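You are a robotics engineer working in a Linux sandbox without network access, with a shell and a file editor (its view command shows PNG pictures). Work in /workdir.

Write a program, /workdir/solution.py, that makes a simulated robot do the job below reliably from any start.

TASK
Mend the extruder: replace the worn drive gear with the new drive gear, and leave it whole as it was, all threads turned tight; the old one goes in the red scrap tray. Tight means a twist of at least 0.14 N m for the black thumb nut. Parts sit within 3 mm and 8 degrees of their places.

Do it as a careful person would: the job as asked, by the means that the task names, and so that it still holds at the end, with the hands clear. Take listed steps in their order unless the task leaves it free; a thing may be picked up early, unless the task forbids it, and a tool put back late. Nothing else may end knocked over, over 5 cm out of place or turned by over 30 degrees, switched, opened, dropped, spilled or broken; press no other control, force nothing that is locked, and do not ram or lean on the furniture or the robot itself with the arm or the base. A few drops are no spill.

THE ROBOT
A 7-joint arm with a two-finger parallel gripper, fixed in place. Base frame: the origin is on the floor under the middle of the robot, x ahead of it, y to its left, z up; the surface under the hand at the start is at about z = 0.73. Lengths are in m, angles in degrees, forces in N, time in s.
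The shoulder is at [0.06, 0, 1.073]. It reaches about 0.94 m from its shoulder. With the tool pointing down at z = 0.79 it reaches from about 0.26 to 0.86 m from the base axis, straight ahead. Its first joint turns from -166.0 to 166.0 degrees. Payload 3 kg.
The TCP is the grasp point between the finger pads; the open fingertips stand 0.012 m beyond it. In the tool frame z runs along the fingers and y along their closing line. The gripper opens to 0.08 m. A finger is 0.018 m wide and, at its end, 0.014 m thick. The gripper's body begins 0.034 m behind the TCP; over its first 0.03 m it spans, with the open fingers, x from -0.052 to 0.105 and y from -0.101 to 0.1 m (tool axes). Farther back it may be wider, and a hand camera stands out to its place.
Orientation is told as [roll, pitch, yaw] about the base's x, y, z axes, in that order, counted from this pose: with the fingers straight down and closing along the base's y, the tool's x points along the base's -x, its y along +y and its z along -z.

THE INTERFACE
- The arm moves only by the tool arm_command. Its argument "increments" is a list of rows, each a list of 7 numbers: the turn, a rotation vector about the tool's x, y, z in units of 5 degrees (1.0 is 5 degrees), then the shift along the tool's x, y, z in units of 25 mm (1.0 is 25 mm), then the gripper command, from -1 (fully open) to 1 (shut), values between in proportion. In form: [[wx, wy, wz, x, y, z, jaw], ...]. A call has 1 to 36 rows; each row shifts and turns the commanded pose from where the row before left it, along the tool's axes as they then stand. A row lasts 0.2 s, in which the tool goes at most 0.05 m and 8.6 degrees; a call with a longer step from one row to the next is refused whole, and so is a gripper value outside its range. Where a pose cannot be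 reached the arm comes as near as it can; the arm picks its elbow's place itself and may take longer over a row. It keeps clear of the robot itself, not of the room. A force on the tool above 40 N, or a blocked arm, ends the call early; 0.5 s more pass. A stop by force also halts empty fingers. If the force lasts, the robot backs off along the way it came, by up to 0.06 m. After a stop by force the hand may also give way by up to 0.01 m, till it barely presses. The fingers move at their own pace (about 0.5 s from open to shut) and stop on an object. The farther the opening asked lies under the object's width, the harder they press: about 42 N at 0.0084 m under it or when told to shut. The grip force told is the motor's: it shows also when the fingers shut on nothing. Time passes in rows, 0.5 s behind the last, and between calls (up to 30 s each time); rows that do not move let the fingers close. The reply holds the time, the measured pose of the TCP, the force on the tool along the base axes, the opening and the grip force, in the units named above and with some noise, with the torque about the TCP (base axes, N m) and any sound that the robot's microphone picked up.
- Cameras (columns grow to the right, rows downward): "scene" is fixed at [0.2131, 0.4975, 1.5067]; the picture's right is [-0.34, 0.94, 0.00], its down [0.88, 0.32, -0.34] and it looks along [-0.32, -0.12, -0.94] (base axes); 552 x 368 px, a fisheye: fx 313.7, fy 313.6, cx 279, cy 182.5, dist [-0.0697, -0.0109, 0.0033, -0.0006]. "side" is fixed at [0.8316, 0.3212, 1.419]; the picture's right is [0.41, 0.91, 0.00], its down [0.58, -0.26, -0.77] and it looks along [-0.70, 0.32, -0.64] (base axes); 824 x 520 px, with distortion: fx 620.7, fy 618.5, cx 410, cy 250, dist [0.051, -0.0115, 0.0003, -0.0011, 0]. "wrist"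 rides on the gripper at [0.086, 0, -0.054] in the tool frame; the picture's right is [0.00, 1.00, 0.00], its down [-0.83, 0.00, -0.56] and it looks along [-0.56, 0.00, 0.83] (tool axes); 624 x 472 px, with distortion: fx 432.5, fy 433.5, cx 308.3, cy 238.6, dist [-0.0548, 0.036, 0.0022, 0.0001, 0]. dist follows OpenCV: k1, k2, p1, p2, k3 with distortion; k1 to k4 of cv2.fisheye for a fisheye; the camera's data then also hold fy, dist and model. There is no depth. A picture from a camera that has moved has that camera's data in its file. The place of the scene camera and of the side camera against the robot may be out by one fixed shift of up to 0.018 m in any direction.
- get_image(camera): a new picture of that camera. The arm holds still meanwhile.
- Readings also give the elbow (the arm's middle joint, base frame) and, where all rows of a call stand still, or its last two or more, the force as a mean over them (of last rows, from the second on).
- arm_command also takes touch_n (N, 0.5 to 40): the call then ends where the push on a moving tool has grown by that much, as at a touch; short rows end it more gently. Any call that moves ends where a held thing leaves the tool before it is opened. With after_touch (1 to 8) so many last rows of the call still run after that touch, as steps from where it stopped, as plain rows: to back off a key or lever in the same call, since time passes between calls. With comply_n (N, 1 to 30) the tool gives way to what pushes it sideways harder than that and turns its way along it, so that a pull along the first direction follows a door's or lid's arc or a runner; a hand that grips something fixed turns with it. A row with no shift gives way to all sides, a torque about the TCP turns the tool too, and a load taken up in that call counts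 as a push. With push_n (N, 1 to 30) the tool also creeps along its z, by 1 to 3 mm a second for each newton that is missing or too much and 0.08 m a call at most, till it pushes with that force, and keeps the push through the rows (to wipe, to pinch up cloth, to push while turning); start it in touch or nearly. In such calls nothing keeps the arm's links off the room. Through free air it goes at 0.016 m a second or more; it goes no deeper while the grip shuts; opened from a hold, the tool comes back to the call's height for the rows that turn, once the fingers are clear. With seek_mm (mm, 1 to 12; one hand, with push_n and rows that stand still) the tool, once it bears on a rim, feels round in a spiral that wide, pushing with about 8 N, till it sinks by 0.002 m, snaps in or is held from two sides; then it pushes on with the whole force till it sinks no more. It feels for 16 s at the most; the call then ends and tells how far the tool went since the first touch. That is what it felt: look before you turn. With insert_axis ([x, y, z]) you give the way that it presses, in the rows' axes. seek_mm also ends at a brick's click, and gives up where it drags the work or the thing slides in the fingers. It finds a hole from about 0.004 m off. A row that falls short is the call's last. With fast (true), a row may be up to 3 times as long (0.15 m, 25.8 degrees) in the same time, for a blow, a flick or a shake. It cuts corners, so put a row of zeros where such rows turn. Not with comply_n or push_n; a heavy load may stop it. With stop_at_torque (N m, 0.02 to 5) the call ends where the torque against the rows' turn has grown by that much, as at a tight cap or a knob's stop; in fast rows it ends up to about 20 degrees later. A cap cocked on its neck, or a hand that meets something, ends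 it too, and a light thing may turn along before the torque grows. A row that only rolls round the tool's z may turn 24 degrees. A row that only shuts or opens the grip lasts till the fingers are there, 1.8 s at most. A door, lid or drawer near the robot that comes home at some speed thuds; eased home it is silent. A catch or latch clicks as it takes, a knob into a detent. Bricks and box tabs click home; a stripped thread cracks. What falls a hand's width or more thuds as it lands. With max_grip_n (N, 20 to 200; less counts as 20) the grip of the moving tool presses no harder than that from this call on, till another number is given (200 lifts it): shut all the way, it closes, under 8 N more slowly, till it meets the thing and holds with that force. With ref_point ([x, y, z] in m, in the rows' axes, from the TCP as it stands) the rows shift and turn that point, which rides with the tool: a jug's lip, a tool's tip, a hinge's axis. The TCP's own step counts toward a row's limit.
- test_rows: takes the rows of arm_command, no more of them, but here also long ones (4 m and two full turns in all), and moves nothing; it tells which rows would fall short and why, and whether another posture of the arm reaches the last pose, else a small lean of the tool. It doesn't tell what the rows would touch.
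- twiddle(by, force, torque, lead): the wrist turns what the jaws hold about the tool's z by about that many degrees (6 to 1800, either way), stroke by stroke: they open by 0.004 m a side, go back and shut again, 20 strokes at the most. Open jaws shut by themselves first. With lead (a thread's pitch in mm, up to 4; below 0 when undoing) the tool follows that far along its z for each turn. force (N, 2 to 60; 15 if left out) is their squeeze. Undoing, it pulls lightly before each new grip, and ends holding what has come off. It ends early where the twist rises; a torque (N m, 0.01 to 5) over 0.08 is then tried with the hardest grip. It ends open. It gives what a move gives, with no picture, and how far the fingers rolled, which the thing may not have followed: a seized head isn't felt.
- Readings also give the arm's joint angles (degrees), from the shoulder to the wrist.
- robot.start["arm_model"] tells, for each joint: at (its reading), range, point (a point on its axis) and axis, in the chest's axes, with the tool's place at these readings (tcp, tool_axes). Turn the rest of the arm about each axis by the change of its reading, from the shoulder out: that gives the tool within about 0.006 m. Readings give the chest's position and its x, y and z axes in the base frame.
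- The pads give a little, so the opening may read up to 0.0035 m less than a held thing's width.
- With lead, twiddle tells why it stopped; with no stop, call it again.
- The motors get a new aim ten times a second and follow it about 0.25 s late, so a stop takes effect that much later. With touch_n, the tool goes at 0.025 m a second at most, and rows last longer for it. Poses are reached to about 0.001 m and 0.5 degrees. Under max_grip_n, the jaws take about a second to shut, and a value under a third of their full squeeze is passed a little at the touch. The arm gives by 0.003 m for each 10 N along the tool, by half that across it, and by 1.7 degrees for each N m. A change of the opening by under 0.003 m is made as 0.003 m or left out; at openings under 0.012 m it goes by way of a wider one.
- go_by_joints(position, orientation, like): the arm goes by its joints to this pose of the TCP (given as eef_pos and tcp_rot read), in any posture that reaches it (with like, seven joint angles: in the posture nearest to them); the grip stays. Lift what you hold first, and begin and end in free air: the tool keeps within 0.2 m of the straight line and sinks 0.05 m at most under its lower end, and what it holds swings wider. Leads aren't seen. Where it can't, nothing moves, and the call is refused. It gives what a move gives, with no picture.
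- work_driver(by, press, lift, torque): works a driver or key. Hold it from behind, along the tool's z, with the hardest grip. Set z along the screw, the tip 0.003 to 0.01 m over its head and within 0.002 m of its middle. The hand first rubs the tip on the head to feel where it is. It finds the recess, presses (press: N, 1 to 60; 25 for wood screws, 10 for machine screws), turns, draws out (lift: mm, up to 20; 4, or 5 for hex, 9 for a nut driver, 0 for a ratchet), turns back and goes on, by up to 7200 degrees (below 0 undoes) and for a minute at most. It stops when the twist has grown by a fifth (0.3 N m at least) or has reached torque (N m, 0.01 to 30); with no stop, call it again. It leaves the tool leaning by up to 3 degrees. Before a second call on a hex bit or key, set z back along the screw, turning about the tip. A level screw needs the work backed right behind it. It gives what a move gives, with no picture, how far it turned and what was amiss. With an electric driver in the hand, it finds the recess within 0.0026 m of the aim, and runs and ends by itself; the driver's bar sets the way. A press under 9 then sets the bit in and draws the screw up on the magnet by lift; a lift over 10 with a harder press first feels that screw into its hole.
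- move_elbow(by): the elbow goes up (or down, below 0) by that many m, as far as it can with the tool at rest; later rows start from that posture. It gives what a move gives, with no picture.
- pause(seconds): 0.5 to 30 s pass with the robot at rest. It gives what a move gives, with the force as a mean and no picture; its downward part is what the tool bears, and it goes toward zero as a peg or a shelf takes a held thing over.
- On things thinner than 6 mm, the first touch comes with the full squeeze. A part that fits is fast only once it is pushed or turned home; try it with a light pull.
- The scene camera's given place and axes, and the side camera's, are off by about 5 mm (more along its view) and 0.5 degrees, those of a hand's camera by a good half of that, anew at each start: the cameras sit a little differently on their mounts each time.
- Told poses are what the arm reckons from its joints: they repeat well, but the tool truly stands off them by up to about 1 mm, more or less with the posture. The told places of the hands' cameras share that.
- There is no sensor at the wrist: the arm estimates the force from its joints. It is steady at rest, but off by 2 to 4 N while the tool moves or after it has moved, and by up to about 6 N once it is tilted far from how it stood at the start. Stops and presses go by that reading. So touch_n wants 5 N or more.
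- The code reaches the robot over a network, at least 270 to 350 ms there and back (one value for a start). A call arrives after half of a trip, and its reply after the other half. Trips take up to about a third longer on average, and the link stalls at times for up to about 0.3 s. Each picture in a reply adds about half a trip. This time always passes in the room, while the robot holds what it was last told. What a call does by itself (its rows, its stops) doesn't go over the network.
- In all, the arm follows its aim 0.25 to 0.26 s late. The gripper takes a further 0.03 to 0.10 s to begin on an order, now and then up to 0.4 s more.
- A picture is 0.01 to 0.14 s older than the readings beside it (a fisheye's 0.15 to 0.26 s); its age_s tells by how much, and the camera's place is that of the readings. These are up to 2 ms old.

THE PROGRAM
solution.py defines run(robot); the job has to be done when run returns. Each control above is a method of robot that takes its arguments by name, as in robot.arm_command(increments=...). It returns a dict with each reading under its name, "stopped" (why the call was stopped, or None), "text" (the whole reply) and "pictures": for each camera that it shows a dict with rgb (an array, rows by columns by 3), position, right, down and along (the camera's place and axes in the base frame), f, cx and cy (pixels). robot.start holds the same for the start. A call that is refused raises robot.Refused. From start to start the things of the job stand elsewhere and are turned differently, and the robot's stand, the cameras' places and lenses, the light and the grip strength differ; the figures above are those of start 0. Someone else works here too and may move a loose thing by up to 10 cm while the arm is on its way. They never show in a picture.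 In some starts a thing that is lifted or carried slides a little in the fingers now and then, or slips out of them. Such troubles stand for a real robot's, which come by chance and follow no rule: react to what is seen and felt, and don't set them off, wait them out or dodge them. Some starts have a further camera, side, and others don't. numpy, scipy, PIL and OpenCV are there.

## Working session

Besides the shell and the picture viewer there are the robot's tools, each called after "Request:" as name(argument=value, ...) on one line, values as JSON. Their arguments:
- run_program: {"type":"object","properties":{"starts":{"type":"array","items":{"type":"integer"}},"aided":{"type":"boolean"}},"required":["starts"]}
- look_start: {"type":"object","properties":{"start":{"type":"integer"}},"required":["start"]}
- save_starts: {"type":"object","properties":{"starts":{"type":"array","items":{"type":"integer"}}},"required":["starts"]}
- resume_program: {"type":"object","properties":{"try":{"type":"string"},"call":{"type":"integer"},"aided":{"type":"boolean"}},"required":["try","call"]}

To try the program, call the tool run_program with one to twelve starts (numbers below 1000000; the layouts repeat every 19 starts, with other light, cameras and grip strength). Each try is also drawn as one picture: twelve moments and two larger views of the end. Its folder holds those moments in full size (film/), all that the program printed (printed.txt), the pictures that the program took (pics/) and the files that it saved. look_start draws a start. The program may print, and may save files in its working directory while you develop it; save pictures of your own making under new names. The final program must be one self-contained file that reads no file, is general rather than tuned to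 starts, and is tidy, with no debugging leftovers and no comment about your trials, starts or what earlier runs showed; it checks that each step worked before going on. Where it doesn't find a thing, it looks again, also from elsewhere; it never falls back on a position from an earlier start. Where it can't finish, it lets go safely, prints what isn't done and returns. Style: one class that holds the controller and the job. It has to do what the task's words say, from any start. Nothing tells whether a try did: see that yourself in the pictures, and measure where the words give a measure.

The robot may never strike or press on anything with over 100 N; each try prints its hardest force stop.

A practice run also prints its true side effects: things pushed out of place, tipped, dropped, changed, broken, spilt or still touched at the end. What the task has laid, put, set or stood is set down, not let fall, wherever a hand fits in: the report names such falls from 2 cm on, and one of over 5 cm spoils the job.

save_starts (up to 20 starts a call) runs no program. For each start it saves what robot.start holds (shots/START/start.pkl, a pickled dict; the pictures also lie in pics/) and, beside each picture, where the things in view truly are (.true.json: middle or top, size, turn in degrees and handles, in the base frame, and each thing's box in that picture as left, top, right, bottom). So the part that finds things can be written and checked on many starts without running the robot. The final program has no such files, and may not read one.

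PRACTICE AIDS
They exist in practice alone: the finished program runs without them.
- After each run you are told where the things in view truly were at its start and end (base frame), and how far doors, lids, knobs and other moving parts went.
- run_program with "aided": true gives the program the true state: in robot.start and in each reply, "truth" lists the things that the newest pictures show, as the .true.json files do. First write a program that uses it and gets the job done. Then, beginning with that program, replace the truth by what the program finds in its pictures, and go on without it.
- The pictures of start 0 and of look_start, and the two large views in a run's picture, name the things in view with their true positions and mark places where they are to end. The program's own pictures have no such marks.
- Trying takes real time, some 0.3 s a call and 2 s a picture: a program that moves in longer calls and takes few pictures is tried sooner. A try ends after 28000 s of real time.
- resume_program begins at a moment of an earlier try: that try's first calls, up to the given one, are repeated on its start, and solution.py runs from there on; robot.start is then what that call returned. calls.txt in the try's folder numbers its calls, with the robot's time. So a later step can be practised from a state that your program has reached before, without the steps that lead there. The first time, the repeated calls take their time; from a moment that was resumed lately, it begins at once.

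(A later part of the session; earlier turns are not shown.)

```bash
        """Tries the extruder's shape on every yellow patch of the knob's size."""
        best = SURE, None, None
        for pixel, _, area in blobs(ndimage.binary_opening(hues(view.soft)['yellow'], iterations=2), 40):
            knob = unproject(view, pixel, BENCH + STUD_TOP)
            if not 0.011 < np.sqrt(area) * distance(knob, view.eye) / view.focus[0] < 0.04:
                continue
            self.frame.t, scores = knob - UP * STUD_TOP, {}
            for yaw in range(0, 360, 6):
                self.frame.R = turn(yaw)
                found = edges(view, self.assemble(), step=6)
                scores[yaw] = match(view, found, 7)[1] * (found.share > 0.55)
            self.frame.R = turn(max(scores, key=scores.get))
            score = refine([view], self.assemble(), [], (0.02, 0.02, 0, 0, 0, 0.2), 7)
            if score > best[0] and max(scores.values()) > 0:
                best = score, self.frame.R, self.frame.t
        if best[1] is not None:
            self.frame.R, self.frame.t = best[1:]
        return best[1] is not None

    def find_extruder(self):
        """Sweeps the bench with the camera and confirms what it finds from in front."""
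        start, height = azimuth(self.p), self.p[2]
        for radius, z in ((0.45, height), (0.52, BENCH + 0.3)):
            for swing in (0, -30, 30, -60, 60, -90, 90):
                around = np.clip(start + swing, -150, 150)
                post = pose([*(SHOULDER + radius * turn(around)[:, 0])[:2], z], around, -8)
                self.sweep_to(post)
                first = self.picture()
                if not self.spot_extruder(first):
                    continue
                front = self.at(0, -0.15, 0.27)
                self.sweep_to(pose([*(SHOULDER + 0.45 * turn(azimuth(front))[:, 0])[:2], front[2]], self.yaw(90)))
                self.move(pose(front, self.yaw(90)))
                second = self.picture()
                if refine([second], self.assemble(), [], (0.02, 0.02, 0, 0, 0, 0.2), 25) > SURE:
                    return [first, second]
        raise RuntimeError('the extruder is nowhere to be seen')

    def sweep_to(self, goal):
        """Goes to a pose along an arc round the robot."""
        start = self.here
        a, b = azimuth(start.p), azimuth(goal.p)
        for s in np.linspace(0, 1, int(abs(b - a) / 35) + 2)[1:]:
            radius = (1 - s) * distance(start.p[:2], SHOULDER[:2]) + s * distance(goal.p[:2], SHOULDER[:2])
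            point = [*(SHOULDER + radius * turn(a + s * (b - a))[:, 0])[:2], start.p[2] + s * (goal.p[2] - start.p[2])]
            self.move(pose(point, start.yaw + s * (goal.yaw - start.yaw), goal.pitch))

    def feel_knob(self):
        """The tool's height with the shut fingertips on the knob."""
        self.jaws(0.)
        self.travel(pose(self.at(0, 0, KNOB_TOUCH + 0.02), self.yaw(180)))
        return self.touch_down(self.at(0, 0, KNOB_TOUCH - 0.014)[2])

    def survey(self):
        """Measures the extruder's pose along with the camera's seat, maps the bench and finds the loose things."""
        views = self.find_extruder()
        steps = (np.arange(CELLS) - CELLS // 2) * CELL
        self.cells = self.frame.t + np.stack(np.meshgrid(steps, steps, [0], indexing='ij'), -1)[:, :, 0]
        self.move(pose(self.at(0, -0.03, 0.22), self.yaw(90)))
        views.append(self.picture())
        for swing, z in ((0, 0.15), (-70, 0.155), (80, 0.155), (160, 0.16)):
            self.move(pose(self.at(0, 0, z), azimuth(self.frame.t) + swing))
            views.append(self.picture())
        if refine(views[2:], self.assemble(), [], (0.02, 0.02, 0.003, 0, 0, 0.2), 30, self.fix) < SURE:
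            raise RuntimeError('the extruder does not look as it should')
        self.frame.t[2] = self.cells[..., 2] = self.feel_knob() - KNOB_TOUCH
        self.shift(UP * 0.02)
        refine(views[2:], self.assemble(), [], (0.02, 0.02, 0, 0, 0, 0.2), 10, self.fix)
        for view in views:
            remount(view, self.fix)
        for thing in (None, self.tray, self.new):
            for view in [views[1], views[0], *views[2:]]:
                if thing is None:
                    self.chart(view)
                elif thing.state == 'lost':
                    self.discover(view, thing)
            self.chart(views[1])
        for thing in (self.tray, self.new):
            if thing.state == 'lost':
                self.search(thing)

    # ------------------------------------------------------------ taking and setting down

    def holds(self):
        """Whether the part is still in the jaws; if it is not, it counts as lost."""
        if self.held and abs(self.reading['gripper_width'] - self.held.width) > 0.004:
            part = self.held
            self.others()
            self.held, part.state = None, 'lost'
            self.jaws(min(self.reading['gripper_width'], part.width) + 0.011)
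            self.move(backed_off(self.here, 0.03), 0.01)
        return self.held is not None

    def grasp(self, part, grip):
        """Comes in along the fingers from nearby and shuts them on a part."""
        if not self.settle(backed_off(grip, 0.024)):
            return False
        if not self.move(grip, 0.005, touch_n=8) and not self.move(grip, 0.002, touch_n=8) and distance(self.p, grip.p) > 0.003:
            self.move(backed_off(grip), 0.01)
            return False
        self.jaws(0.)
        offset = (part.t - self.p) @ self.R
        offset[1] -= (waist(part) - self.p) @ self.R[:, 1]
        part.grip = SimpleNamespace(R=self.R.T @ part.R, t=offset, tilt=wrap(tilt(part, grip.yaw) - grip.pitch))
        self.held, part.state = part, 'held'
        return self.holds()

    def release(self, state):
        """Opens the jaws and draws back; gives the part."""
        part = self.held
        self.others()
        self.jaws(part.width + 0.011)
        self.held, part.state = None, state
        self.move(backed_off(self.here), 0.01)
        return part

    def take_off(self, part):
        """Takes a part off its stud or shaft."""
        self.jaws(part.width + 0.011)
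        grip = grip_pose(part, azimuth(part.t) - 70 if part.kind == 'nut' else self.yaw(part.across))
        above = pose([*grip.p[:2], self.at(0, 0, 0.125)[2]], grip.yaw)
        if not (self.travel(above) and self.grasp(part, grip)):
            self.holds()
            self.check_stud(part)
            return False
        if part.kind == 'nut' and not self.unscrew(part):
            return False
        clear = grip.p[2] - underside(part) + self.at(0, 0, STUD_TOP + 0.012)[2]
        if not self.rise_to(clear, 0.004) and self.holds():
            self.release('on')
            self.check_stud(part)
        return self.holds()

    def plan_grip(self, part):
        """The roomiest way to take a loose part, favouring those that leave it nearest upright."""
        upright = part.round and abs(part.R[2, 2]) > 0.99
        liked = self.yaw(90) if upright else bearing(part.R) + part.across
        plans = []
        for yaw in liked + np.arange(0, 360, 10 if upright else 180):
            for pitch in PITCHES:
                then, rest = setting_pitch(part, wrap(tilt(part, yaw) - pitch))
                cost = (abs(rest) + 0.3 * abs(then)) * (part is not self.worn) + 0.4 * abs(pitch) + 0.02 * abs(wrap(yaw - liked))
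                plans.append((cost, grip_pose(part, yaw, pitch)))
        points = self.obstacles(but=part)
        points = points[points[:, 2] > underside(part) + 0.001]
        places = [place for _, place in sorted(plans, key=lambda plan: plan[0]) if reachable(backed_off(place))]
        for gap, enough in ((0.014, 0.005), (0.007, 0.001)):
            grip = roomiest(places, points, hand_boxes(part.width + gap), enough)
            if grip and grip.room >= enough:
                break
        if not grip or grip.room < -0.004:
            raise RuntimeError(f'the hand cannot get at the {part.name}')
        return grip, part.width + gap

    def pick_up(self, part):
        """Takes a loose part, after a last look at it."""
        grip, opening = self.plan_grip(part)
        self.jaws(opening)
        before = posed(part, part.R, part.t)
        if self.sight(part, backed_off(grip)) < 0.7:
            self.inspect(part)
        if part.state != 'loose' or not self.travel(backed_off(grip)):
            return False
        self.look(closely=part)
        turned = Rotation.from_matrix(before.R.T @ part.R).magnitude()
        if part.state != 'loose' or distance(waist(before), waist(part)) > 0.004 or turned > 0.15:
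            return False
        if not self.grasp(part, grip_pose(part, grip.yaw + wrap(bearing(part.R) - bearing(before.R)), grip.pitch)):
            return False
        self.move(backed_off(grip), 0.012)
        return self.holds()

    def putting_pose(self, place, yaw, pitch):
        """The pose at which the held part, or else a fingertip, touches a surface at this place."""
        part, R = self.held, tool_axes(yaw, pitch)
        carried = posed(part, R @ part.grip.R, R @ part.grip.t)
        return pose(place - np.r_[waist(carried)[:2], min(underside(carried), -tip_depth(pitch))], yaw, pitch)

    def put(self, goal, rest):
        """Sets the held part down by touch from above a pose and sees how it lies."""
        self.shift(goal.p + UP * 0.012 - self.aim[0])
        if not self.holds() or distance(self.p[:2], goal.p[:2]) > 0.004:
            return
        self.touch_down(goal.p[2] - 0.003)
        if self.holds():
            part = self.release('loose')
            lying = rested(part, turn(goal.yaw, rest) if rest else turn(bearing(part.R)), self.floor(waist(part)))
            part.R, part.t = lying.R, lying.t
            self.look(closely=part)

    def park(self):
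        """Sets the held part down on a free spot of the bench, as upright as the wrist allows."""
        part, shunned = self.held, []
        pitch, rest = setting_pitch(part, part.grip.tilt)
        pitch *= abs(pitch) > 3
        room = 0.1 if rest else 0.045 + part.cloud[:, 0].max()
        for _ in range(4):
            points = self.obstacles()
            low = np.vstack([points[points[:, 2] < BENCH + 0.06], *shunned])
            spots = [self.at(x, y, 0) for x in np.arange(-0.24, 0.25, 0.02) for y in np.arange(-0.26, -0.05, 0.02)]
            spots = [spot for spot in spots if self.on_bench(spot)]
            spots.sort(key=lambda spot: distance(spot, self.frame.t) - 10 * min(distance(low[:, :2], spot[:2]).min(), room))
            liked = [azimuth(self.frame.t) + 90] if rest or abs(pitch) > 25 else self.yaw(np.array([90, 120, 60, 150, 30]))
            goal = roomiest((self.putting_pose(spot, yaw, pitch) for spot in spots[:150] for yaw in liked),
                            points, hand_boxes(part.width + 0.014), 0.012)
            if not goal or goal.room < 0.002:
                break
            arrived = self.travel(pose(goal.p + UP * HOVER, goal.yaw, pitch))
            if not self.holds():
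                return
            view = self.look()
            marks = unproject(view, np.argwhere(self.strange(view))[:, ::-1], self.frame.t[2])
            if arrived and (distance(marks[:, :2], goal.p[:2]) < 0.025).sum() < 300 and \
                    clearance(self.obstacles(), goal, hand_boxes(part.width + 0.014)) > 0.002:
                self.put(goal, rest)
            if not self.held:
                return
            shunned.append(goal.p[None])
        raise RuntimeError(f'there is no free spot for the {part.name}')

    def scrap(self):
        """Sets the held gear down in the tray."""
        for _ in range(5):
            if self.tray.state == 'lost':
                self.search(self.tray)
                if not self.holds():
                    return
            spots = [self.tray.t + self.tray.R @ [x, y, TRAY[-1].high] for x in (0, 0.015, -0.015, 0.03, -0.03) for y in (0, 0.015, -0.015)]
            yaws = self.yaw(90 + np.array(sorted(range(-180, 180, 15), key=abs)))
            points = self.obstacles()
            goal = roomiest((self.putting_pose(spot, yaw, pitch) for pitch in PITCHES[:5] for spot in spots for yaw in yaws),
                            points[points[:, 2] > self.frame.t[2] + 0.006], hand_boxes(self.worn.width + 0.011), 0.006)
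            if not goal or goal.room < 0:
                break
            before = posed(self.tray, self.tray.R, self.tray.t)
            for height in (0.11, HOVER):
                arrived = self.travel(pose(goal.p + UP * height, goal.yaw, goal.pitch))
                if not self.holds():
                    return
                self.look()
                if self.tray.state == 'lost' or distance(before.t, self.tray.t) > 0.004:
                    break
            else:
                if arrived:
                    self.put(goal, 90 * round(self.worn.grip.tilt / 90))
                if not self.held:
                    return
        raise RuntimeError('the hand cannot get into the scrap tray')

    # ------------------------------------------------------------ fitting

    def comes_free(self):
        """Pulls lightly; a nut that is off its thread follows."""
        before = self.p[2]
        self.send([[0, 0, 0, 0, 0, -0.001]] * 4)
        if self.p[2] - before > 0.0022:
            return True
        self.send([[0, 0, 0, 0, 0, 0.002]] * 2)
        return False

    def regrip(self, nut, grip, angle):
        """Opens, rolls back and takes the nut again."""
        self.jaws(nut.width + 0.012)
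        self.roll(-angle)
        self.move(grip)
        self.jaws(0.)
        return self.holds()

    def unscrew(self, nut):
        """Turns the held nut till it is off its thread."""
        grip = grip_pose(nut, self.here.yaw)
        left = self.at(*nut.seat)[2] + THREAD - nut.t[2]
        for _ in range(16):
            self.roll(-STROKE)
            left -= LEAD * STROKE / 360
            if left < 0.0003 and self.comes_free():
                return self.holds()
            grip.p[2] += LEAD * STROKE / 360 * (left > 0)
            if not self.regrip(nut, grip, -STROKE):
                return False
        self.release('on')
        raise RuntimeError(f'the {nut.name} does not come off')

    def screw(self, nut):
        """Starts the held nut on its thread and turns it down till the pads slip on it."""
        self.roll(STROKE)
        if self.comes_free() or not self.holds():
            return False
        tight = grip_pose(self.seated(nut), self.here.yaw + STROKE)
        grip, left = pose(tight.p, tight.yaw), THREAD
        for _ in range(int(THREAD / LEAD * 360 / STROKE) + 1):
            left = max(left - LEAD * STROKE / 360, 0)
            grip.p = tight.p + UP * left
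            if not self.regrip(nut, grip, STROKE):
                return False
            self.roll(STROKE, max_grip_n=45)
        self.jaws(0., max_grip_n=200)
        return True

    def mount(self):
        """Puts the held part on its stud or shaft, or sets it down to be taken better; tells whether it is home."""
        part = self.held
        if abs(part.grip.tilt) > 3 or not part.from_bench:
            self.park()
            return False
        yaw = self.yaw(part.across)
        if part.kind == 'nut':
            yaw = azimuth(self.at(*part.seat)) + 170
        R = tool_axes(yaw)
        home = pose(self.at(*part.seat) - R @ part.grip.t, yaw)
        rests = home.p[2] + (THREAD if part.kind == 'nut' else 0)
        above = pose(home.p + UP * (STUD_TOP + 0.012 - part.seat[2]), yaw)
        if not (self.travel(above) and self.settle(above)):
            if self.holds():
                self.park()
            return False
        self.touch_down(rests - 0.002)
        if self.holds() and (self.p[2] > rests + 0.0015 or part is self.knob):
            self.send([np.zeros(6)] * 3, push_n=28 if part is self.knob else 6, seek_mm=4)
            self.aim = self.p, self.R
        if not self.holds():
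            return False
        if self.p[2] > rests + 0.0075 or part.kind == 'nut' and not self.screw(part):
            if self.holds() and self.rise_to(above.p[2], 0.005) and self.holds():
                self.park()
            return False
        self.release('on')
        return self.is_home(part)

    def is_home(self, part):
        """Checks by eye that a part is down on its seat; the knob is felt as well, and pressed if it stands high."""
        height = self.check_stud(part)
        if part is self.knob and height is not None:
            for _ in range(2):
                height = self.feel_knob() - self.at(0, 0, KNOB_TOUCH)[2]
                if height < 0.001:
                    break
                self.send([np.zeros(6)] * 15, push_n=30)
                self.aim = self.p, self.R
                self.shift(UP * 0.02)
            self.rise_to(self.at(0, 0, 0.135)[2])
        return height is not None and height < 0.002

    # ------------------------------------------------------------ the job

    def take(self, part):
        """Gets a part into the jaws from wherever it is; tells whether that worked."""
        if part.state == 'lost':
            self.search(part)
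        part.from_bench = part.state == 'loose'
        return self.pick_up(part) if part.from_bench else self.take_off(part)

    def remove(self, part):
        for _ in range(8):
            if self.take(part):
                self.park()
            if part.state == 'lost':
                self.search(part)
            if part.state == 'loose' and underside(part) < self.frame.t[2] + 0.01:
                return
        raise RuntimeError(f'the {part.name} could not be taken off')

    def discard(self, part):
        for _ in range(8):
            if self.take(part):
                self.scrap()
            if part.state == 'lost':
                self.search(part)
            if part.state == 'loose' and self.in_tray(waist(part)):
                return
        raise RuntimeError(f'the {part.name} could not be put in the tray')

    def install(self, part):
        for _ in range(16):
            if self.take(part) and self.mount():
                return
        raise RuntimeError(f'the {part.name} could not be put on')

    def withdraw(self):
        """Leaves nothing in the hand and the hand clear of the work."""
        if self.held and self.holds():
            try:
                self.park()
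            except RuntimeError:
                self.touch_down(self.frame.t[2])
                self.release('loose')
        self.rise_to(max(self.p[2], BENCH + 0.2))
        if self.cells is not None:
            self.view_from(self.at(0, -0.1, 0.24), self.yaw(90))

    def run(self):
        outer = [self.knob, *self.nuts, self.cover]
        steps = [('find the extruder, the new gear and the tray', self.survey, ())]
        steps += [(f'take off the {part.name}', self.remove, (part,)) for part in outer]
        steps += [('put the worn gear in the scrap tray', self.discard, (self.worn,))]
        steps += [(f'put on the {part.name}', self.install, (part,)) for part in (self.new, self.cover, *self.nuts, self.knob)]
        try:
            while steps:
                steps[0][1](*steps[0][2])
                steps.pop(0)
            print('The extruder is mended and the worn gear is in the scrap tray.')
        except (RuntimeError, self.robot.Refused) as trouble:
            print(f'Stopped, as {trouble}. Not done: ' + '; '.join(step[0] for step in steps) + '.')
        self.withdraw()


def run(robot):
    ExtruderRepair(robot).run()
E
cat > dev/devtail.py <<'E'

# ================================================================ DEV HARNESS
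import pickle, traceback, time, functools
TRUE = {'feed knob': 'feed knob', 'first thumb nut': 'black thumb nut', 'second thumb nut': 'black thumb nut', 'cover': 'extruder cover',
        'worn gear': 'worn drive gear', 'new gear': 'new drive gear', 'scrap tray': 'red scrap tray'}
LOG = open('log.txt', 'w')
def brief(x):
    if isinstance(x, SimpleNamespace):
        if hasattr(x, 'name'): return x.name
        if hasattr(x, 'yaw'): return 'pose(%s y%.0f p%.0f%s)' % (np.round(x.p, 4).tolist(), x.yaw, x.pitch, ' room %.4f' % x.room if hasattr(x, 'room') else '')
        return 'view'
    if isinstance(x, (tuple, list)): return '(' + ', '.join(map(brief, x)) + ')'
    if isinstance(x, (float, np.floating)): return '%.4f' % x
    if isinstance(x, np.ndarray): return str(np.round(x, 3).tolist())
    return str(x)
class Proxy:
    def __init__(s, robot): s.r = robot; s.start = robot.start; s.Refused = robot.Refused; s.job = None; s.calls = 0; s.truth = robot.start.get('truth')
    def __getattr__(s, name):
        def call(**k):
            r = getattr(s.r, name)(**k); s.calls += 1; s.last = r
            if r.get('truth'): s.truth = r['truth']
            heard = [x[:110] for x in r['text'].split('\n') if 'heard' in x or 'reach' in x]
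            if heard or r.get('stopped') and 'touch_n' not in k: s.job.log('   ~', heard, (r.get('stopped') or '')[:150], r['eef_pos'], 'F', r['ft_force'], 'w', r['gripper_width'])
            return r
        return call
class Dev(ExtruderRepair):
    depth = 0; n = 0; stack = []
    def log(s, *a):
        print('%6.1f #%d' % (s.reading['time'], s.robot.calls), ' ' * s.depth + ' '.join(map(str, a)), file=LOG, flush=True)
    def note(s, *a):
        s.log(*a); print('%.0f' % s.reading['time'], *a)
    def true_of(s, th):
        c = surface(th).mean(0); o = [o for o in (s.robot.truth or []) if o['name'] == TRUE[th.name] and 'centre' in o]
        return min(o, key=lambda o: distance(o['centre'], c)) if o else None
    def tell(s, th):
        cl = th.cloud; c = th.t + th.R @ ((cl.min(0) + cl.max(0)) / 2); o = s.true_of(th)
        t = '%s %s %s tilt %.0f yaw %.0f' % (th.name, th.state, np.round(c, 4).tolist(), np.degrees(np.arccos(np.clip(th.R[2, 2], -1, 1))), wrap(bearing(th.R)))
        return t + (' | true err %s tilt %s yaw %s' % (np.round((c - o['centre']) * 1000, 1).tolist(), o['tilt'], o['yaw']) if o else '')
    def picture(s):
        r = s.robot.get_image(camera='wrist'); pic = r['pictures']['wrist']; s.others()
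        state = {k: v for k, v in vars(s).items() if k not in ('robot', 'reading', 'cells', 'surroundings', 'bare', 'bench')}
        state.update(bench=np.packbits(s.bench), origin=None if s.cells is None else s.cells[0, 0].copy())
        tag = '-'.join(s.stack[-3:])
        pickle.dump(dict(tag=tag, pic=pic, p=s.p, R=s.R, truth=r.get('truth'), state=state), open('v%03d_%s.pkl' % (s.n, tag), 'wb'))
        s.log('picture', s.n); s.n += 1
        return make_view(pic, s.fix)
    def track(s, view, th, closely):
        was = s.tell(th); super().track(view, th, closely)
        if closely or th.state == 'lost': s.log('track', s.tell(th))
        if th.state == 'lost': s.note('GONE', th.name)
    def discover(s, view, th):
        super().discover(view, th)
        if th.state != 'lost': s.log('found', s.tell(th))
    def holds(s):
        h = s.held; w = s.reading['gripper_width']; r = super().holds()
        if h and not r: s.note('LOST FROM JAWS', h.name, w, s.stack[-1])
        return r
def traced(name):
    f = getattr(Dev, name)
    def g(s, *a, **k):
        s.log('>', name, *map(brief, a)); s.depth += 1; s.stack.append(name)
        try: r = f(s, *a, **k)
        finally: s.depth -= 1; s.stack.pop()
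        th = [x for x in a if isinstance(x, SimpleNamespace) and hasattr(x, 'name')]
        if r is not None or name in ('search',): s.log('<', name, brief(r), s.tell(th[0]) if th and name in ('search', 'check_stud', 'grasp') else '')
        return r
    setattr(Dev, name, g)
#HOOKS
for _n in 'survey find_extruder feel_knob remove discard install take_off pick_up plan_grip grasp park put scrap mount screw unscrew comes_free touch_down check_stud search inspect discover_on_extruder withdraw'.split(): traced(_n)
def run(robot):
    proxy = Proxy(robot); job = proxy.job = Dev(proxy); t0 = time.process_time()
    try: job.run()
    except Exception: print(traceback.format_exc()[-1500:])
    print('time %.0f calls %d pictures %d cpu %.0f' % (job.reading['time'], proxy.calls, job.n, time.process_time() - t0))
E
cat > dev/build.py <<'E'
import sys,glob
s=''.join(open(f).read() for f in sorted(glob.glob('/workdir/src/[a-d]_*.py')))
if len(sys.argv)>1 and sys.argv[1]!='final':
    t=open('/workdir/dev/devtail.py').read()
    t=t.replace('#HOOKS',''.join(open('/workdir/dev/'+h+'.py').read() for h in sys.argv[2:]))
    s+=t
compile(s,'solution.py','exec'); open('/workdir/solution.py','w').write(s); print(len(s.split('\n')),'lines')
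E
python dev/build.py dev; python -m pyflakes solution.py 2>&1 | head
```

```text
1333 lines
python3.13: No module named pyflakes
```

```bash
cd /workdir && ls -la . src dev && cat src/a_geometry.py src/b_things.py
```

```text
.:
total 96
drwxr-xr-x  8 agent agent  4096 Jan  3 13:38 .
drwxr-xr-x 22 root  root   4096 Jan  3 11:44 ..
drwxr-xr-x  2 agent agent  4096 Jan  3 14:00 dev
drwxr-xr-x  2 agent agent  4096 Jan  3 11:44 pics
drwxr-xr-x 27 agent agent  4096 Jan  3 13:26 runs
drwxr-xr-x 21 agent agent  4096 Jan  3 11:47 shots
-rw-r--r--  1 agent agent 64075 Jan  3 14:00 solution.py
drwxr-xr-x  2 agent agent  4096 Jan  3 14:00 src
drwxr-xr-x  3 agent agent  4096 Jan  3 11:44 start0

dev:
total 5160
drwxr-xr-x 2 agent agent    4096 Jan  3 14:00 .
drwxr-xr-x 8 agent agent    4096 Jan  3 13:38 ..
-rw-r--r-- 1 agent agent  402567 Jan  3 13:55 a.png
-rw-r--r-- 1 agent agent   18856 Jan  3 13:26 aid1.py
-rw-r--r-- 1 agent agent 2770370 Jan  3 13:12 b.png
-rw-r--r-- 1 agent agent    2511 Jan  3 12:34 base.py
-rw-r--r-- 1 agent agent    1492 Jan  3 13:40 box.pkl
-rw-r--r-- 1 agent agent     399 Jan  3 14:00 build.py
-rw-r--r-- 1 agent agent 1962652 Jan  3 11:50 c.png
-rw-r--r-- 1 agent agent    2628 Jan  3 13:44 data.py
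-rw-r--r-- 1 agent agent    4618 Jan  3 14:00 devtail.py
-rw-r--r-- 1 agent agent     894 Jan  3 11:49 e1.py
-rw-r--r-- 1 agent agent    1787 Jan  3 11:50 e2.py
-rw-r--r-- 1 agent agent     488 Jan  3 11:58 e3.py
-rw-r--r-- 1 agent agent    2535 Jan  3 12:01 e4.py
-rw-r--r-- 1 agent agent    1690 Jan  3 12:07 e5.py
-rw-r--r-- 1 agent agent    1205 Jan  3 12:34 e6.py
-rw-r--r-- 1 agent agent     911 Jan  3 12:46 e7.py
-rw-r--r-- 1 agent agent    1284 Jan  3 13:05 e8.py
-rw-r--r-- 1 agent agent    1543 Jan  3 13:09 e9.py
-rw-r--r-- 1 agent agent     788 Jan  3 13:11 geo0.py
-rw-r--r-- 1 agent agent     553 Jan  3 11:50 mont.py
-rw-r--r-- 1 agent agent     617 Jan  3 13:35 show.py
-rw-r--r-- 1 agent agent    2534 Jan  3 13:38 t1.py
-rw-r--r-- 1 agent agent    3249 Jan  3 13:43 t2.py
-rw-r--r-- 1 agent agent    1367 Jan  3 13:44 t3.py
-rw-r--r-- 1 agent agent    2155 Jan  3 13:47 t4.py
-rw-r--r-- 1 agent agent    1266 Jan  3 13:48 t5.py
-rw-r--r-- 1 agent agent    1333 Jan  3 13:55 t6.py
-rw-r--r-- 1 agent agent    1071 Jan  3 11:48 truth.py
-rw-r--r-- 1 agent agent    6375 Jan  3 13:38 vis.py

src:
total 72
drwxr-xr-x 2 agent agent  4096 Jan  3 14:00 .
drwxr-xr-x 8 agent agent  4096 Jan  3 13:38 ..
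-rw-r--r-- 1 agent agent  4877 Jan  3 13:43 a_geometry.py
-rw-r--r-- 1 agent agent  3386 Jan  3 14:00 b_things.py
-rw-r--r-- 1 agent agent 10873 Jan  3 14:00 c_vision.py
-rw-r--r-- 1 agent agent 40327 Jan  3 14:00 d_job.py
"""Replaces the extruder's worn drive gear, guided by the wrist camera and by touch.

Things are modelled as sets of convex solids and found by fitting their edges to pictures.
Shapes are written in mm; all else is in m and degrees. The extruder's own frame has x along
the cover, y towards the idler and z up from the bench.
"""
from types import SimpleNamespace

import cv2
import numpy as np
from scipy import ndimage
from scipy.spatial.transform import Rotation

UP = np.array([0., 0., 1.])
DOWN = np.diag([-1., 1., -1.])


# ---------------------------------------------------------------- geometry

def turn(yaw, pitch=0.):
    return Rotation.from_euler('yz', [pitch, yaw], degrees=True).as_matrix()


def wrap(angle):
    return (angle + 180.) % 360. - 180.


def heading(vector):
    return np.degrees(np.arctan2(vector[1], vector[0]))


def distance(a, b):
    return np.linalg.norm(np.subtract(a, b), axis=-1)


def prism(corners, low, high):
    """A convex solid on anticlockwise corners; one without height is a line on a face."""
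    corners, low, high = np.array(corners, float) / 1000, low / 1000, high / 1000
    sides = np.roll(corners, -1, 0) - corners
    lengths = np.linalg.norm(sides, axis=1)
    along = sides / lengths[:, None]
    normals = np.c_[along[:, 1], -along[:, 0], 0 * lengths]
    return SimpleNamespace(
        corners=corners, along=along, marks=np.r_[0, np.cumsum(lengths)], low=low, high=high,
        normals=np.vstack([normals, UP, -UP]), limits=np.r_[(normals[:, :2] * corners).sum(1), high, -low],
        sharp=(along * np.roll(along, 1, 0)).sum(1) < 0.6)


def block(x0, x1, y0, y1, low, high, radius=0):
    hubs = [(x1 - radius, y1 - radius), (x0 + radius, y1 - radius), (x0 + radius, y0 + radius), (x1 - radius, y0 + radius)]
    arc = np.arange(0, 91, 30) if radius else np.zeros(1)
    return prism([(x + radius * np.cos(a), y + radius * np.sin(a))
                  for i, (x, y) in enumerate(hubs) for a in np.radians(90 * i + arc)], low, high)


def disc(radius, low, high, x=0, y=0):
    a = np.linspace(0, 2 * np.pi, 32 if radius > 4 else 16, endpoint=False)
    return prism(np.c_[x + radius * np.cos(a), y + radius * np.sin(a)], low, high)


def rim(solid, spacing):
    """Points spread round a solid, and the side that each lies on."""
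    count = max(8, int(solid.marks[-1] / spacing))
    at = (np.arange(count) + 0.5) * solid.marks[-1] / count
    side = np.searchsorted(solid.marks, at) - 1
    return solid.corners[side] + solid.along[side] * (at - solid.marks[side])[:, None], side


def outline(shape, eye, spacing):
    """Points and directions of the edges that face an eye, all in the shape's frame."""
    points, ways = [], []
    for solid in shape:
        facing = solid.normals @ eye > solid.limits
        walls, height = facing[:-2], solid.high - solid.low
        ring, side = rim(solid, spacing)
        for z, face in ((solid.high, facing[-2] or not height), (solid.low, facing[-1]))[:2 if height else 1]:
            seen = walls[side] | face
            points.append(np.c_[ring, np.full(len(ring), z)][seen])
            ways.append(np.c_[solid.along[side], np.zeros(len(ring))][seen])
        count = round(height / spacing)
        levels = solid.low + (np.arange(count) + 0.5) * height / max(count, 1)
        posts = solid.corners[(walls != np.roll(walls, 1)) | (walls & solid.sharp)]
        points.append(np.c_[np.repeat(posts, count, 0), np.tile(levels, len(posts))])
        ways.append(np.tile(UP, (count * len(posts), 1)))
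    return np.vstack(points), np.vstack(ways)


def free_share(points, ends, body, margin):
    """How much of the way from each point to its end lies before a body; 1 where it misses."""
    start = (points - body.t) @ body.R
    way = (ends - body.t) @ body.R - start
    share = np.ones(len(start))
    for solid in body.shape:
        if solid.high > solid.low:
            rate = way @ solid.normals.T
            cut = (solid.limits + margin - start @ solid.normals.T) / np.where(np.abs(rate) < 1e-9, 1e-9, rate)
            enter = np.where(rate <= -1e-9, cut, 0).max(1, initial=0)
            leave = np.where(rate > -1e-9, cut, 1).min(1, initial=1)
            share = np.where(enter < leave, np.minimum(share, enter), share)
    return share


def surface(body, spacing=0.004):
    """A cloud of points on a body."""
    points = []
    for solid in body.shape:
        ring, middle = rim(solid, spacing)[0], solid.corners.mean(0)
        for z in np.linspace(solid.low, solid.high, 2 + int((solid.high - solid.low) / 0.01)):
            for size in (1, 0.5) if z in (solid.low, solid.high) else (1,):
                points.append(np.c_[middle + (ring - middle) * size, np.full(len(ring), z)])
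    return np.vstack(points) @ body.R.T + body.t


def posed(body, R, t):
    return SimpleNamespace(**{**vars(body), 'R': R, 't': np.array(t, float)})


# ---------------------------------------------------------------- the things

STUD_X = 38.6
STUD_TOP = 0.087
FRAME = [
    block(-27.5, 27.5, -27.5, 27.5, 0, 20), block(-43, 43, -7.3, 7.3, 0, 2), block(-20.7, 20.7, -21, 21, 20, 42, 4),
    block(-47, 47, -20.3, 28, 42.3, 47.5), block(-47.2, -29.7, -12, 14, 47, 66.8), block(29.7, 47.2, -12, 14, 47, 66.8),
    block(-30, 23.5, 23, 28, 47, 56), disc(6.5, 47, 55.5, y=15.6),
    disc(2.5, 67, 86.5, -STUD_X), disc(2.5, 67, 86.5, STUD_X), disc(2.3, 47, 86.6)]
FITTINGS = [block(47, 59, 1, 11, 47, 58), block(-59, -47, 1, 11, 47, 58)]
TRAY = [block(-50, 50, 37, 40, 0, 24), block(-50, 50, -40, -37, 0, 24), block(47, 50, -37, 37, 0, 24),
        block(-50, -47, -37, 37, 0, 24), block(-47, 47, -37, 37, 0, 4)]
KNOB = [disc(11.6, 0, 10.1), disc(10.9, 10.1, 15.2), disc(9.7, 15.2, 16.4), disc(2.8, 0, 0)]
NUT = [disc(4.8, 0, 4), disc(9.6, 4, 13.5), disc(2.6, 13.5, 13.5), disc(2.6, 0, 0)]
GEAR = [disc(6.8, 0, 2.3), disc(6.4, 2.3, 8.5), disc(6.8, 8.5, 18.7), disc(2.7, 18.7, 18.7), disc(2.7, 0, 0)]
COVER = [block(-47.7, 47.7, -13, 13, 0, 9, 5)] + [disc(3, z, z, x) for x in (-STUD_X, 0, STUD_X) for z in (0, 9)]

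# width: between the jaws; waist: the height at which they take it; tilts: those at which it can
# rest; across: the hand's yaw against the extruder's when it is taken off or put on.
KINDS = {
    'knob': dict(shape=KNOB, width=0.023, waist=0.008, tilts=(0, 90, 180), round=True, across=180),
    'nut': dict(shape=NUT, width=0.019, waist=0.0095, tilts=(0, 40, 90, 180), round=True, across=90),
    'cover': dict(shape=COVER, width=0.0255, waist=0.0045, tilts=(0,), round=False, across=180),
    'gear': dict(shape=GEAR, width=0.013, waist=0.0135, tilts=(0, 90, 180), round=True, across=90),
    'tray': dict(shape=TRAY, waist=0.012, tilts=(0,), round=False),
}
COLOURS = {
    'yellow': lambda c: c.yellow > 0.35,
    'black': lambda c: c.dark < 0.4 and c.yellow < 0.15,
    'white': lambda c: c.grey > 0.7 and c.bright > 1.1,
    'brass': lambda c: c.yellow > 0.12 and c.bright > 0.85,
    'dull': lambda c: c.dark < 0.7,
    'red': lambda c: c.red > 0.5,
}


def make_thing(name, kind, colour, state, seat=(0, 0)):
    """A thing is 'on' its stud or shaft, 'loose', 'held' or 'lost'; R and t are its pose."""
    thing = SimpleNamespace(name=name, kind=kind, colour=colour, state=state, R=np.eye(3), t=np.zeros(3),
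                            seat=np.array([seat[0], 0, seat[1]]) / 1000, **KINDS[kind])
    thing.cloud = surface(thing)
    return thing


def waist(thing):
    return thing.t + thing.waist * thing.R[:, 2]


def underside(thing):
    return thing.t[2] + (thing.cloud @ thing.R[2]).min()


def tilt(thing, yaw):
    """How far a thing's axis leans along this heading."""
    axis = thing.R[:, 2]
    return np.degrees(np.arctan2(axis @ turn(yaw)[:, 0], axis[2]))


def bearing(R):
    """The yaw of axes that are pitched but not rolled."""
    return heading(R[:, 1]) - 90


def rested(thing, R, place):
    """The thing as it would rest, turned by R, with its waist over a place on a surface."""
    return posed(thing, R, place - np.r_[thing.waist * R[:2, 2], (thing.cloud @ R[2]).min()])


def resting_turns(thing):
    if not thing.round:
        return [turn(yaw) for yaw in range(0, 180, 5)]
    return [turn(yaw, lean) for lean in thing.tilts for yaw in (range(0, 360, 15) if lean % 180 else (0,))]
```

```bash
cd /workdir && cat src/c_vision.py
```

```text
# ---------------------------------------------------------------- vision

SECTORS = 12
CLEAR_ROWS = 340


def make_view(picture, fix):
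    """A picture without distortion, with its edges sorted by direction."""
    K = np.array([[picture['f'], 0, picture['cx']], [0, picture.get('fy', picture['f']), picture['cy']], [0, 0, 1]])
    rgb = cv2.undistort(np.ascontiguousarray(picture['rgb']), K, np.array(picture.get('dist', np.zeros(5)), float))
    soft = cv2.GaussianBlur(rgb.astype(np.float32), (0, 0), 0.9)[:CLEAR_ROWS]
    tone = np.log(soft + 30)
    gx, gy = (cv2.Sobel(tone, cv2.CV_32F, dx, 1 - dx, scale=1 / 8) for dx in (1, 0))
    tensor = np.dstack([(gx * gx).mean(2), (gx * gy).mean(2), (gy * gy).mean(2)])
    angles = np.arange(SECTORS, dtype=np.float32) * np.float32(np.pi / SECTORS)
    sectors = [cv2.GaussianBlur(clarity(strength(tensor, np.cos(a), np.sin(a))), (0, 0), 0.8) for a in angles]
    view = SimpleNamespace(
        rgb=rgb, soft=soft, tensor=tensor, sectors=sectors, focus=np.diag(K)[:2], middle=K[:2, 2],
        axes=np.array([picture['right'], picture['down'], picture['along']], float).T,
        position=np.array(picture['position'], float))
    remount(view, fix)
    return view


def remount(view, fix):
    """Corrects a view for the camera's shift and turn on its mount."""
    view.R = view.axes @ Rotation.from_rotvec(fix[3:]).as_matrix()
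    view.eye = view.position + view.axes @ fix[:3]


def strength(tensor, nx, ny):
    """The contrast across the normal (nx, ny), less some of that along the edge."""
    across = tensor[..., 0] * nx * nx + 2 * tensor[..., 1] * nx * ny + tensor[..., 2] * ny * ny
    return np.sqrt(np.maximum(across, 0)) - 0.7 * np.sqrt(np.maximum(tensor[..., 0] + tensor[..., 2] - across, 0))


def clarity(contrast):
    contrast = np.maximum(contrast - 0.005, 0)
    return contrast / (contrast + 0.015)


def project(view, points):
    q = (points - view.eye) @ view.R
    return q[..., :2] / np.maximum(q[..., 2:], 0.01) * view.focus + view.middle


def unproject(view, pixels, z):
    ray = np.insert((pixels - view.middle) / view.focus, 2, 1, axis=-1) @ view.R.T
    return view.eye + ray * (z - view.eye[2]) / np.minimum(ray[..., 2:], -0.05)


def framed(view, pixels):
    return ((pixels > 4) & (pixels < np.array(view.soft.shape[1::-1]) - 5)).all(-1)


def unhidden(view, points, bodies, margin=0.0005):
    seen = np.ones(len(points), bool)
    for body in bodies:
        seen &= free_share(points, view.eye, body, margin) == 1
    return seen


def edges(view, bodies, others=(), step=4):
    """The visible edges of bodies: points, pixels, normals, and the share that is in sight."""
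    points, ways = [], []
    for body in bodies:
        p, w = outline(body.shape, (view.eye - body.t) @ body.R, step * distance(view.eye, body.t) / view.focus[0])
        points.append(p @ body.R.T + body.t)
        ways.append(w @ body.R.T)
    points, ways = np.vstack(points), np.vstack(ways)
    front = unhidden(view, points, bodies, -0.0002)
    points, ways = points[front], ways[front]
    pixels = project(view, points)
    run = project(view, points + 0.001 * ways) - pixels
    normals = run[:, ::-1] * [1, -1] / np.maximum(distance(run, 0), 1e-9)[:, None]
    seen = framed(view, pixels) & unhidden(view, points, others)
    return SimpleNamespace(points=points[seen], pixels=pixels[seen], normals=normals[seen], share=seen.mean())


def match(view, found, reach):
    """The best shift of these edges within reach (px), and how well they then lie on the picture's."""
    total = np.zeros((2 * reach + 1, 2 * reach + 1), np.float32)
    sectors = np.round(heading(found.normals.T) * SECTORS / 180).astype(int) % SECTORS
    for (u, v), sector in zip(np.round(found.pixels).astype(int) - reach, sectors):
        patch = view.sectors[sector][max(v, 0):v + 2 * reach + 1, max(u, 0):u + 2 * reach + 1]
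        total[max(-v, 0):, max(-u, 0):][:patch.shape[0], :patch.shape[1]] += patch
    v, u = np.unravel_index(total.argmax(), total.shape)
    return np.array([u, v], float) - reach, total[v, u] / max(len(sectors), 12)


def nearest_edges(view, pixels, normals, reach):
    """How far along each normal the likeliest edge lies, and how clear it is."""
    steps = np.arange(-reach - 0.5, reach + 0.6, 0.5)
    probes = (pixels[:, None] + normals[:, None] * steps[:, None]).astype(np.float32)
    tensor = cv2.remap(view.tensor, probes, None, cv2.INTER_LINEAR, borderMode=cv2.BORDER_REPLICATE)
    profile = strength(tensor, normals[:, :1], normals[:, 1:])
    before, at, after = profile[:, :-2], profile[:, 1:-1], profile[:, 2:]
    worth = ((at >= before) & (at > after)) * at / (np.abs(at) + 0.03) * np.exp(-0.5 * (steps[1:-1] / reach) ** 2)
    best = np.arange(len(pixels)), worth.argmax(1)
    before, at, after = before[best], at[best], after[best]
    offset = steps[1 + best[1]] + 0.25 * np.clip((before - after) / np.minimum(before - 2 * at + after, -1e-9), -1, 1)
    return offset, clarity(at) * (worth[best] > 0)


def refine(views, bodies, others, freedom, reach=0, fix=None):
    """Moves bodies as one till their edges lie on those in the views, and tells how well they do.

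    freedom holds the spread of the shift and of the turn (m, rad; base axes), reach the first
    error in px. Given a fix, the camera's seat on its mount is fitted too, in place.
    """
    spread = np.r_[freedom, (0.004, 0.004, 0.004, 0.006, 0.006, 0.006) if fix is not None else np.zeros(6)]
    gone = np.zeros(12)
    if fix is not None:
        gone[6:] = fix / spread[6:]
    score = 0.
    for band in (3, 3, 2, 2):
        pivot, rows, offsets, weights = bodies[0].t, [], [], []
        for view in views:
            found = edges(view, bodies, others)
            if len(found.points) < 8:
                continue
            shift = match(view, found, reach)[0] if reach else np.zeros(2)
            offset, weight = nearest_edges(view, found.pixels + shift, found.normals, band)
            q = (found.points - view.eye) @ view.R
            slope = found.normals * view.focus / q[:, 2:]
            slope = np.c_[slope, -(slope * q[:, :2]).sum(1) / q[:, 2]]
            pull = slope @ view.R.T
            rows.append(np.c_[pull, np.cross(found.points - pivot, pull), -slope, -np.cross(q, slope)] * spread)
            offsets.append(offset + found.normals @ shift)
            weights.append(weight)
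        if not rows:
            return 0.
        rows, offsets, weights = np.vstack(rows), np.hstack(offsets), np.hstack(weights)
        step = np.zeros(12)
        for width in (1000 if reach else 4, 3, 2, 1.5, 1.2):
            trust = 0.1 * weights / (1 + ((offsets - rows @ step) / width) ** 2) ** 2
            step = np.linalg.solve(rows.T @ (rows * trust[:, None]) + np.eye(12), rows.T @ (offsets * trust) - gone)
        score = np.mean(weights * np.exp(-0.5 * ((offsets - rows @ step) / 1.2) ** 2))
        gone, step, reach = gone + step, step * spread, reach // 5
        swing = Rotation.from_rotvec(step[3:6]).as_matrix()
        for body in bodies:
            body.R, body.t = swing @ body.R, pivot + step[:3] + swing @ (body.t - pivot)
        if fix is not None:
            fix += step[6:]
            for view in views:
                remount(view, fix)
    return score


def hues(rgb):
    r, g, b = np.moveaxis(rgb, -1, 0)
    return dict(yellow=(g > 0.6 * r) & (r > 0.85 * g) & (b + 6 < 0.66 * g),
                red=(r > 1.35 * g + 10) & (r > 1.35 * b + 10) & (g < 1.25 * b + 14),
                blue=(b > 1.5 * g + 3) & (b > 0.9 * r),
                grey=np.ptp(rgb, axis=-1) < 0.36 * rgb.max(-1) + 8)


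def busy(view):
    return np.sqrt(view.tensor[..., 0] + view.tensor[..., 2]) > 0.022


def bare(view):
    """The pixels of the largest plain grey patch."""
    labels, _ = ndimage.label(ndimage.binary_opening(hues(view.soft)['grey'] & ~busy(view), iterations=2))
    return labels == 1 + np.bincount(labels.ravel(), minlength=2)[1:].argmax()


def silhouette(view, bodies, grow=0):
    mask = np.zeros(view.soft.shape[:2], np.uint8)
    for body in bodies:
        for solid in body.shape:
            corners = np.vstack([np.insert(solid.corners, 2, z, axis=1) for z in (solid.low, solid.high)])
            pixels = np.round(project(view, corners @ body.R.T + body.t)).astype(np.int32)
            cv2.fillConvexPoly(mask, cv2.convexHull(pixels), 1)
    return cv2.morphologyEx(mask, cv2.MORPH_DILATE if grow > 0 else cv2.MORPH_ERODE, np.ones((3, 3)), iterations=abs(grow)) > 0


def colours(view, thing, others):
    """The share of each hue on a thing, and how bright its dark and light parts are against the ground."""
    inner = silhouette(view, [thing], -1)
    pixels = np.argwhere(inner)[::1 + inner.sum() // 400]
    points = unproject(view, pixels[:, ::-1], underside(thing) + 0.008)
    inside = view.soft[tuple(pixels[unhidden(view, points, others)].T)]
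    around = view.soft[silhouette(view, [thing], 10) & ~silhouette(view, [thing], 4)]
    if len(inside) < 20 or len(around) < 20:
        return None
    dark, bright = np.percentile(inside.max(1), [15, 85]) / (np.median(around.max(1)) + 1)
    return SimpleNamespace(dark=dark, bright=bright, **{hue: mask.mean() for hue, mask in hues(inside).items()})


def fit(view, thing, others, freedom, reach):
    """Fits a thing to a view and tells how well it matches in outline, if it does so in colour."""
    score = refine([view], [thing], others, freedom, reach)
    seen = colours(view, thing, others)
    return score if seen and COLOURS[thing.colour](seen) else 0.


def identify(view, thing, others, place, reach):
    """The likeliest of all ways in which a thing may rest near a place: its score and the posed thing."""
    guesses = []
    for R in resting_turns(thing):
        guess = rested(thing, R, place)
        found = edges(view, [guess], others)
        if found.share > 0.4:
            shift, score = match(view, found, reach)
            middle = waist(guess)
            guess.t += unproject(view, project(view, middle) + shift, middle[2]) - middle
            guesses.append((score, guess))
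    best, tried = (0., thing), []
    for _, guess in sorted(guesses, key=lambda pair: -pair[0]):
        kind = round(guess.R[2, 2], 2)
        if tried.count(kind) < 3:
            tried.append(kind)
            best = max(best, (fit(view, guess, others, sliding(guess), 3), guess), key=lambda pair: pair[0])
    return best


def sliding(thing):
    """The freedom of a thing on a level surface."""
    return 0.02, 0.02, 0, 0, 0, 0 if thing.round and abs(thing.R[2, 2]) > 0.99 else 0.2


def blobs(mask, least):
    """The middle, the half size and the area (px) of each patch of a mask."""
    stats = cv2.connectedComponentsWithStats(mask.astype(np.uint8))[2][1:]
    return [(s[:2] + s[2:4] / 2, s[2:4].max() / 2, s[4]) for s in stats if s[4] >= least]
```

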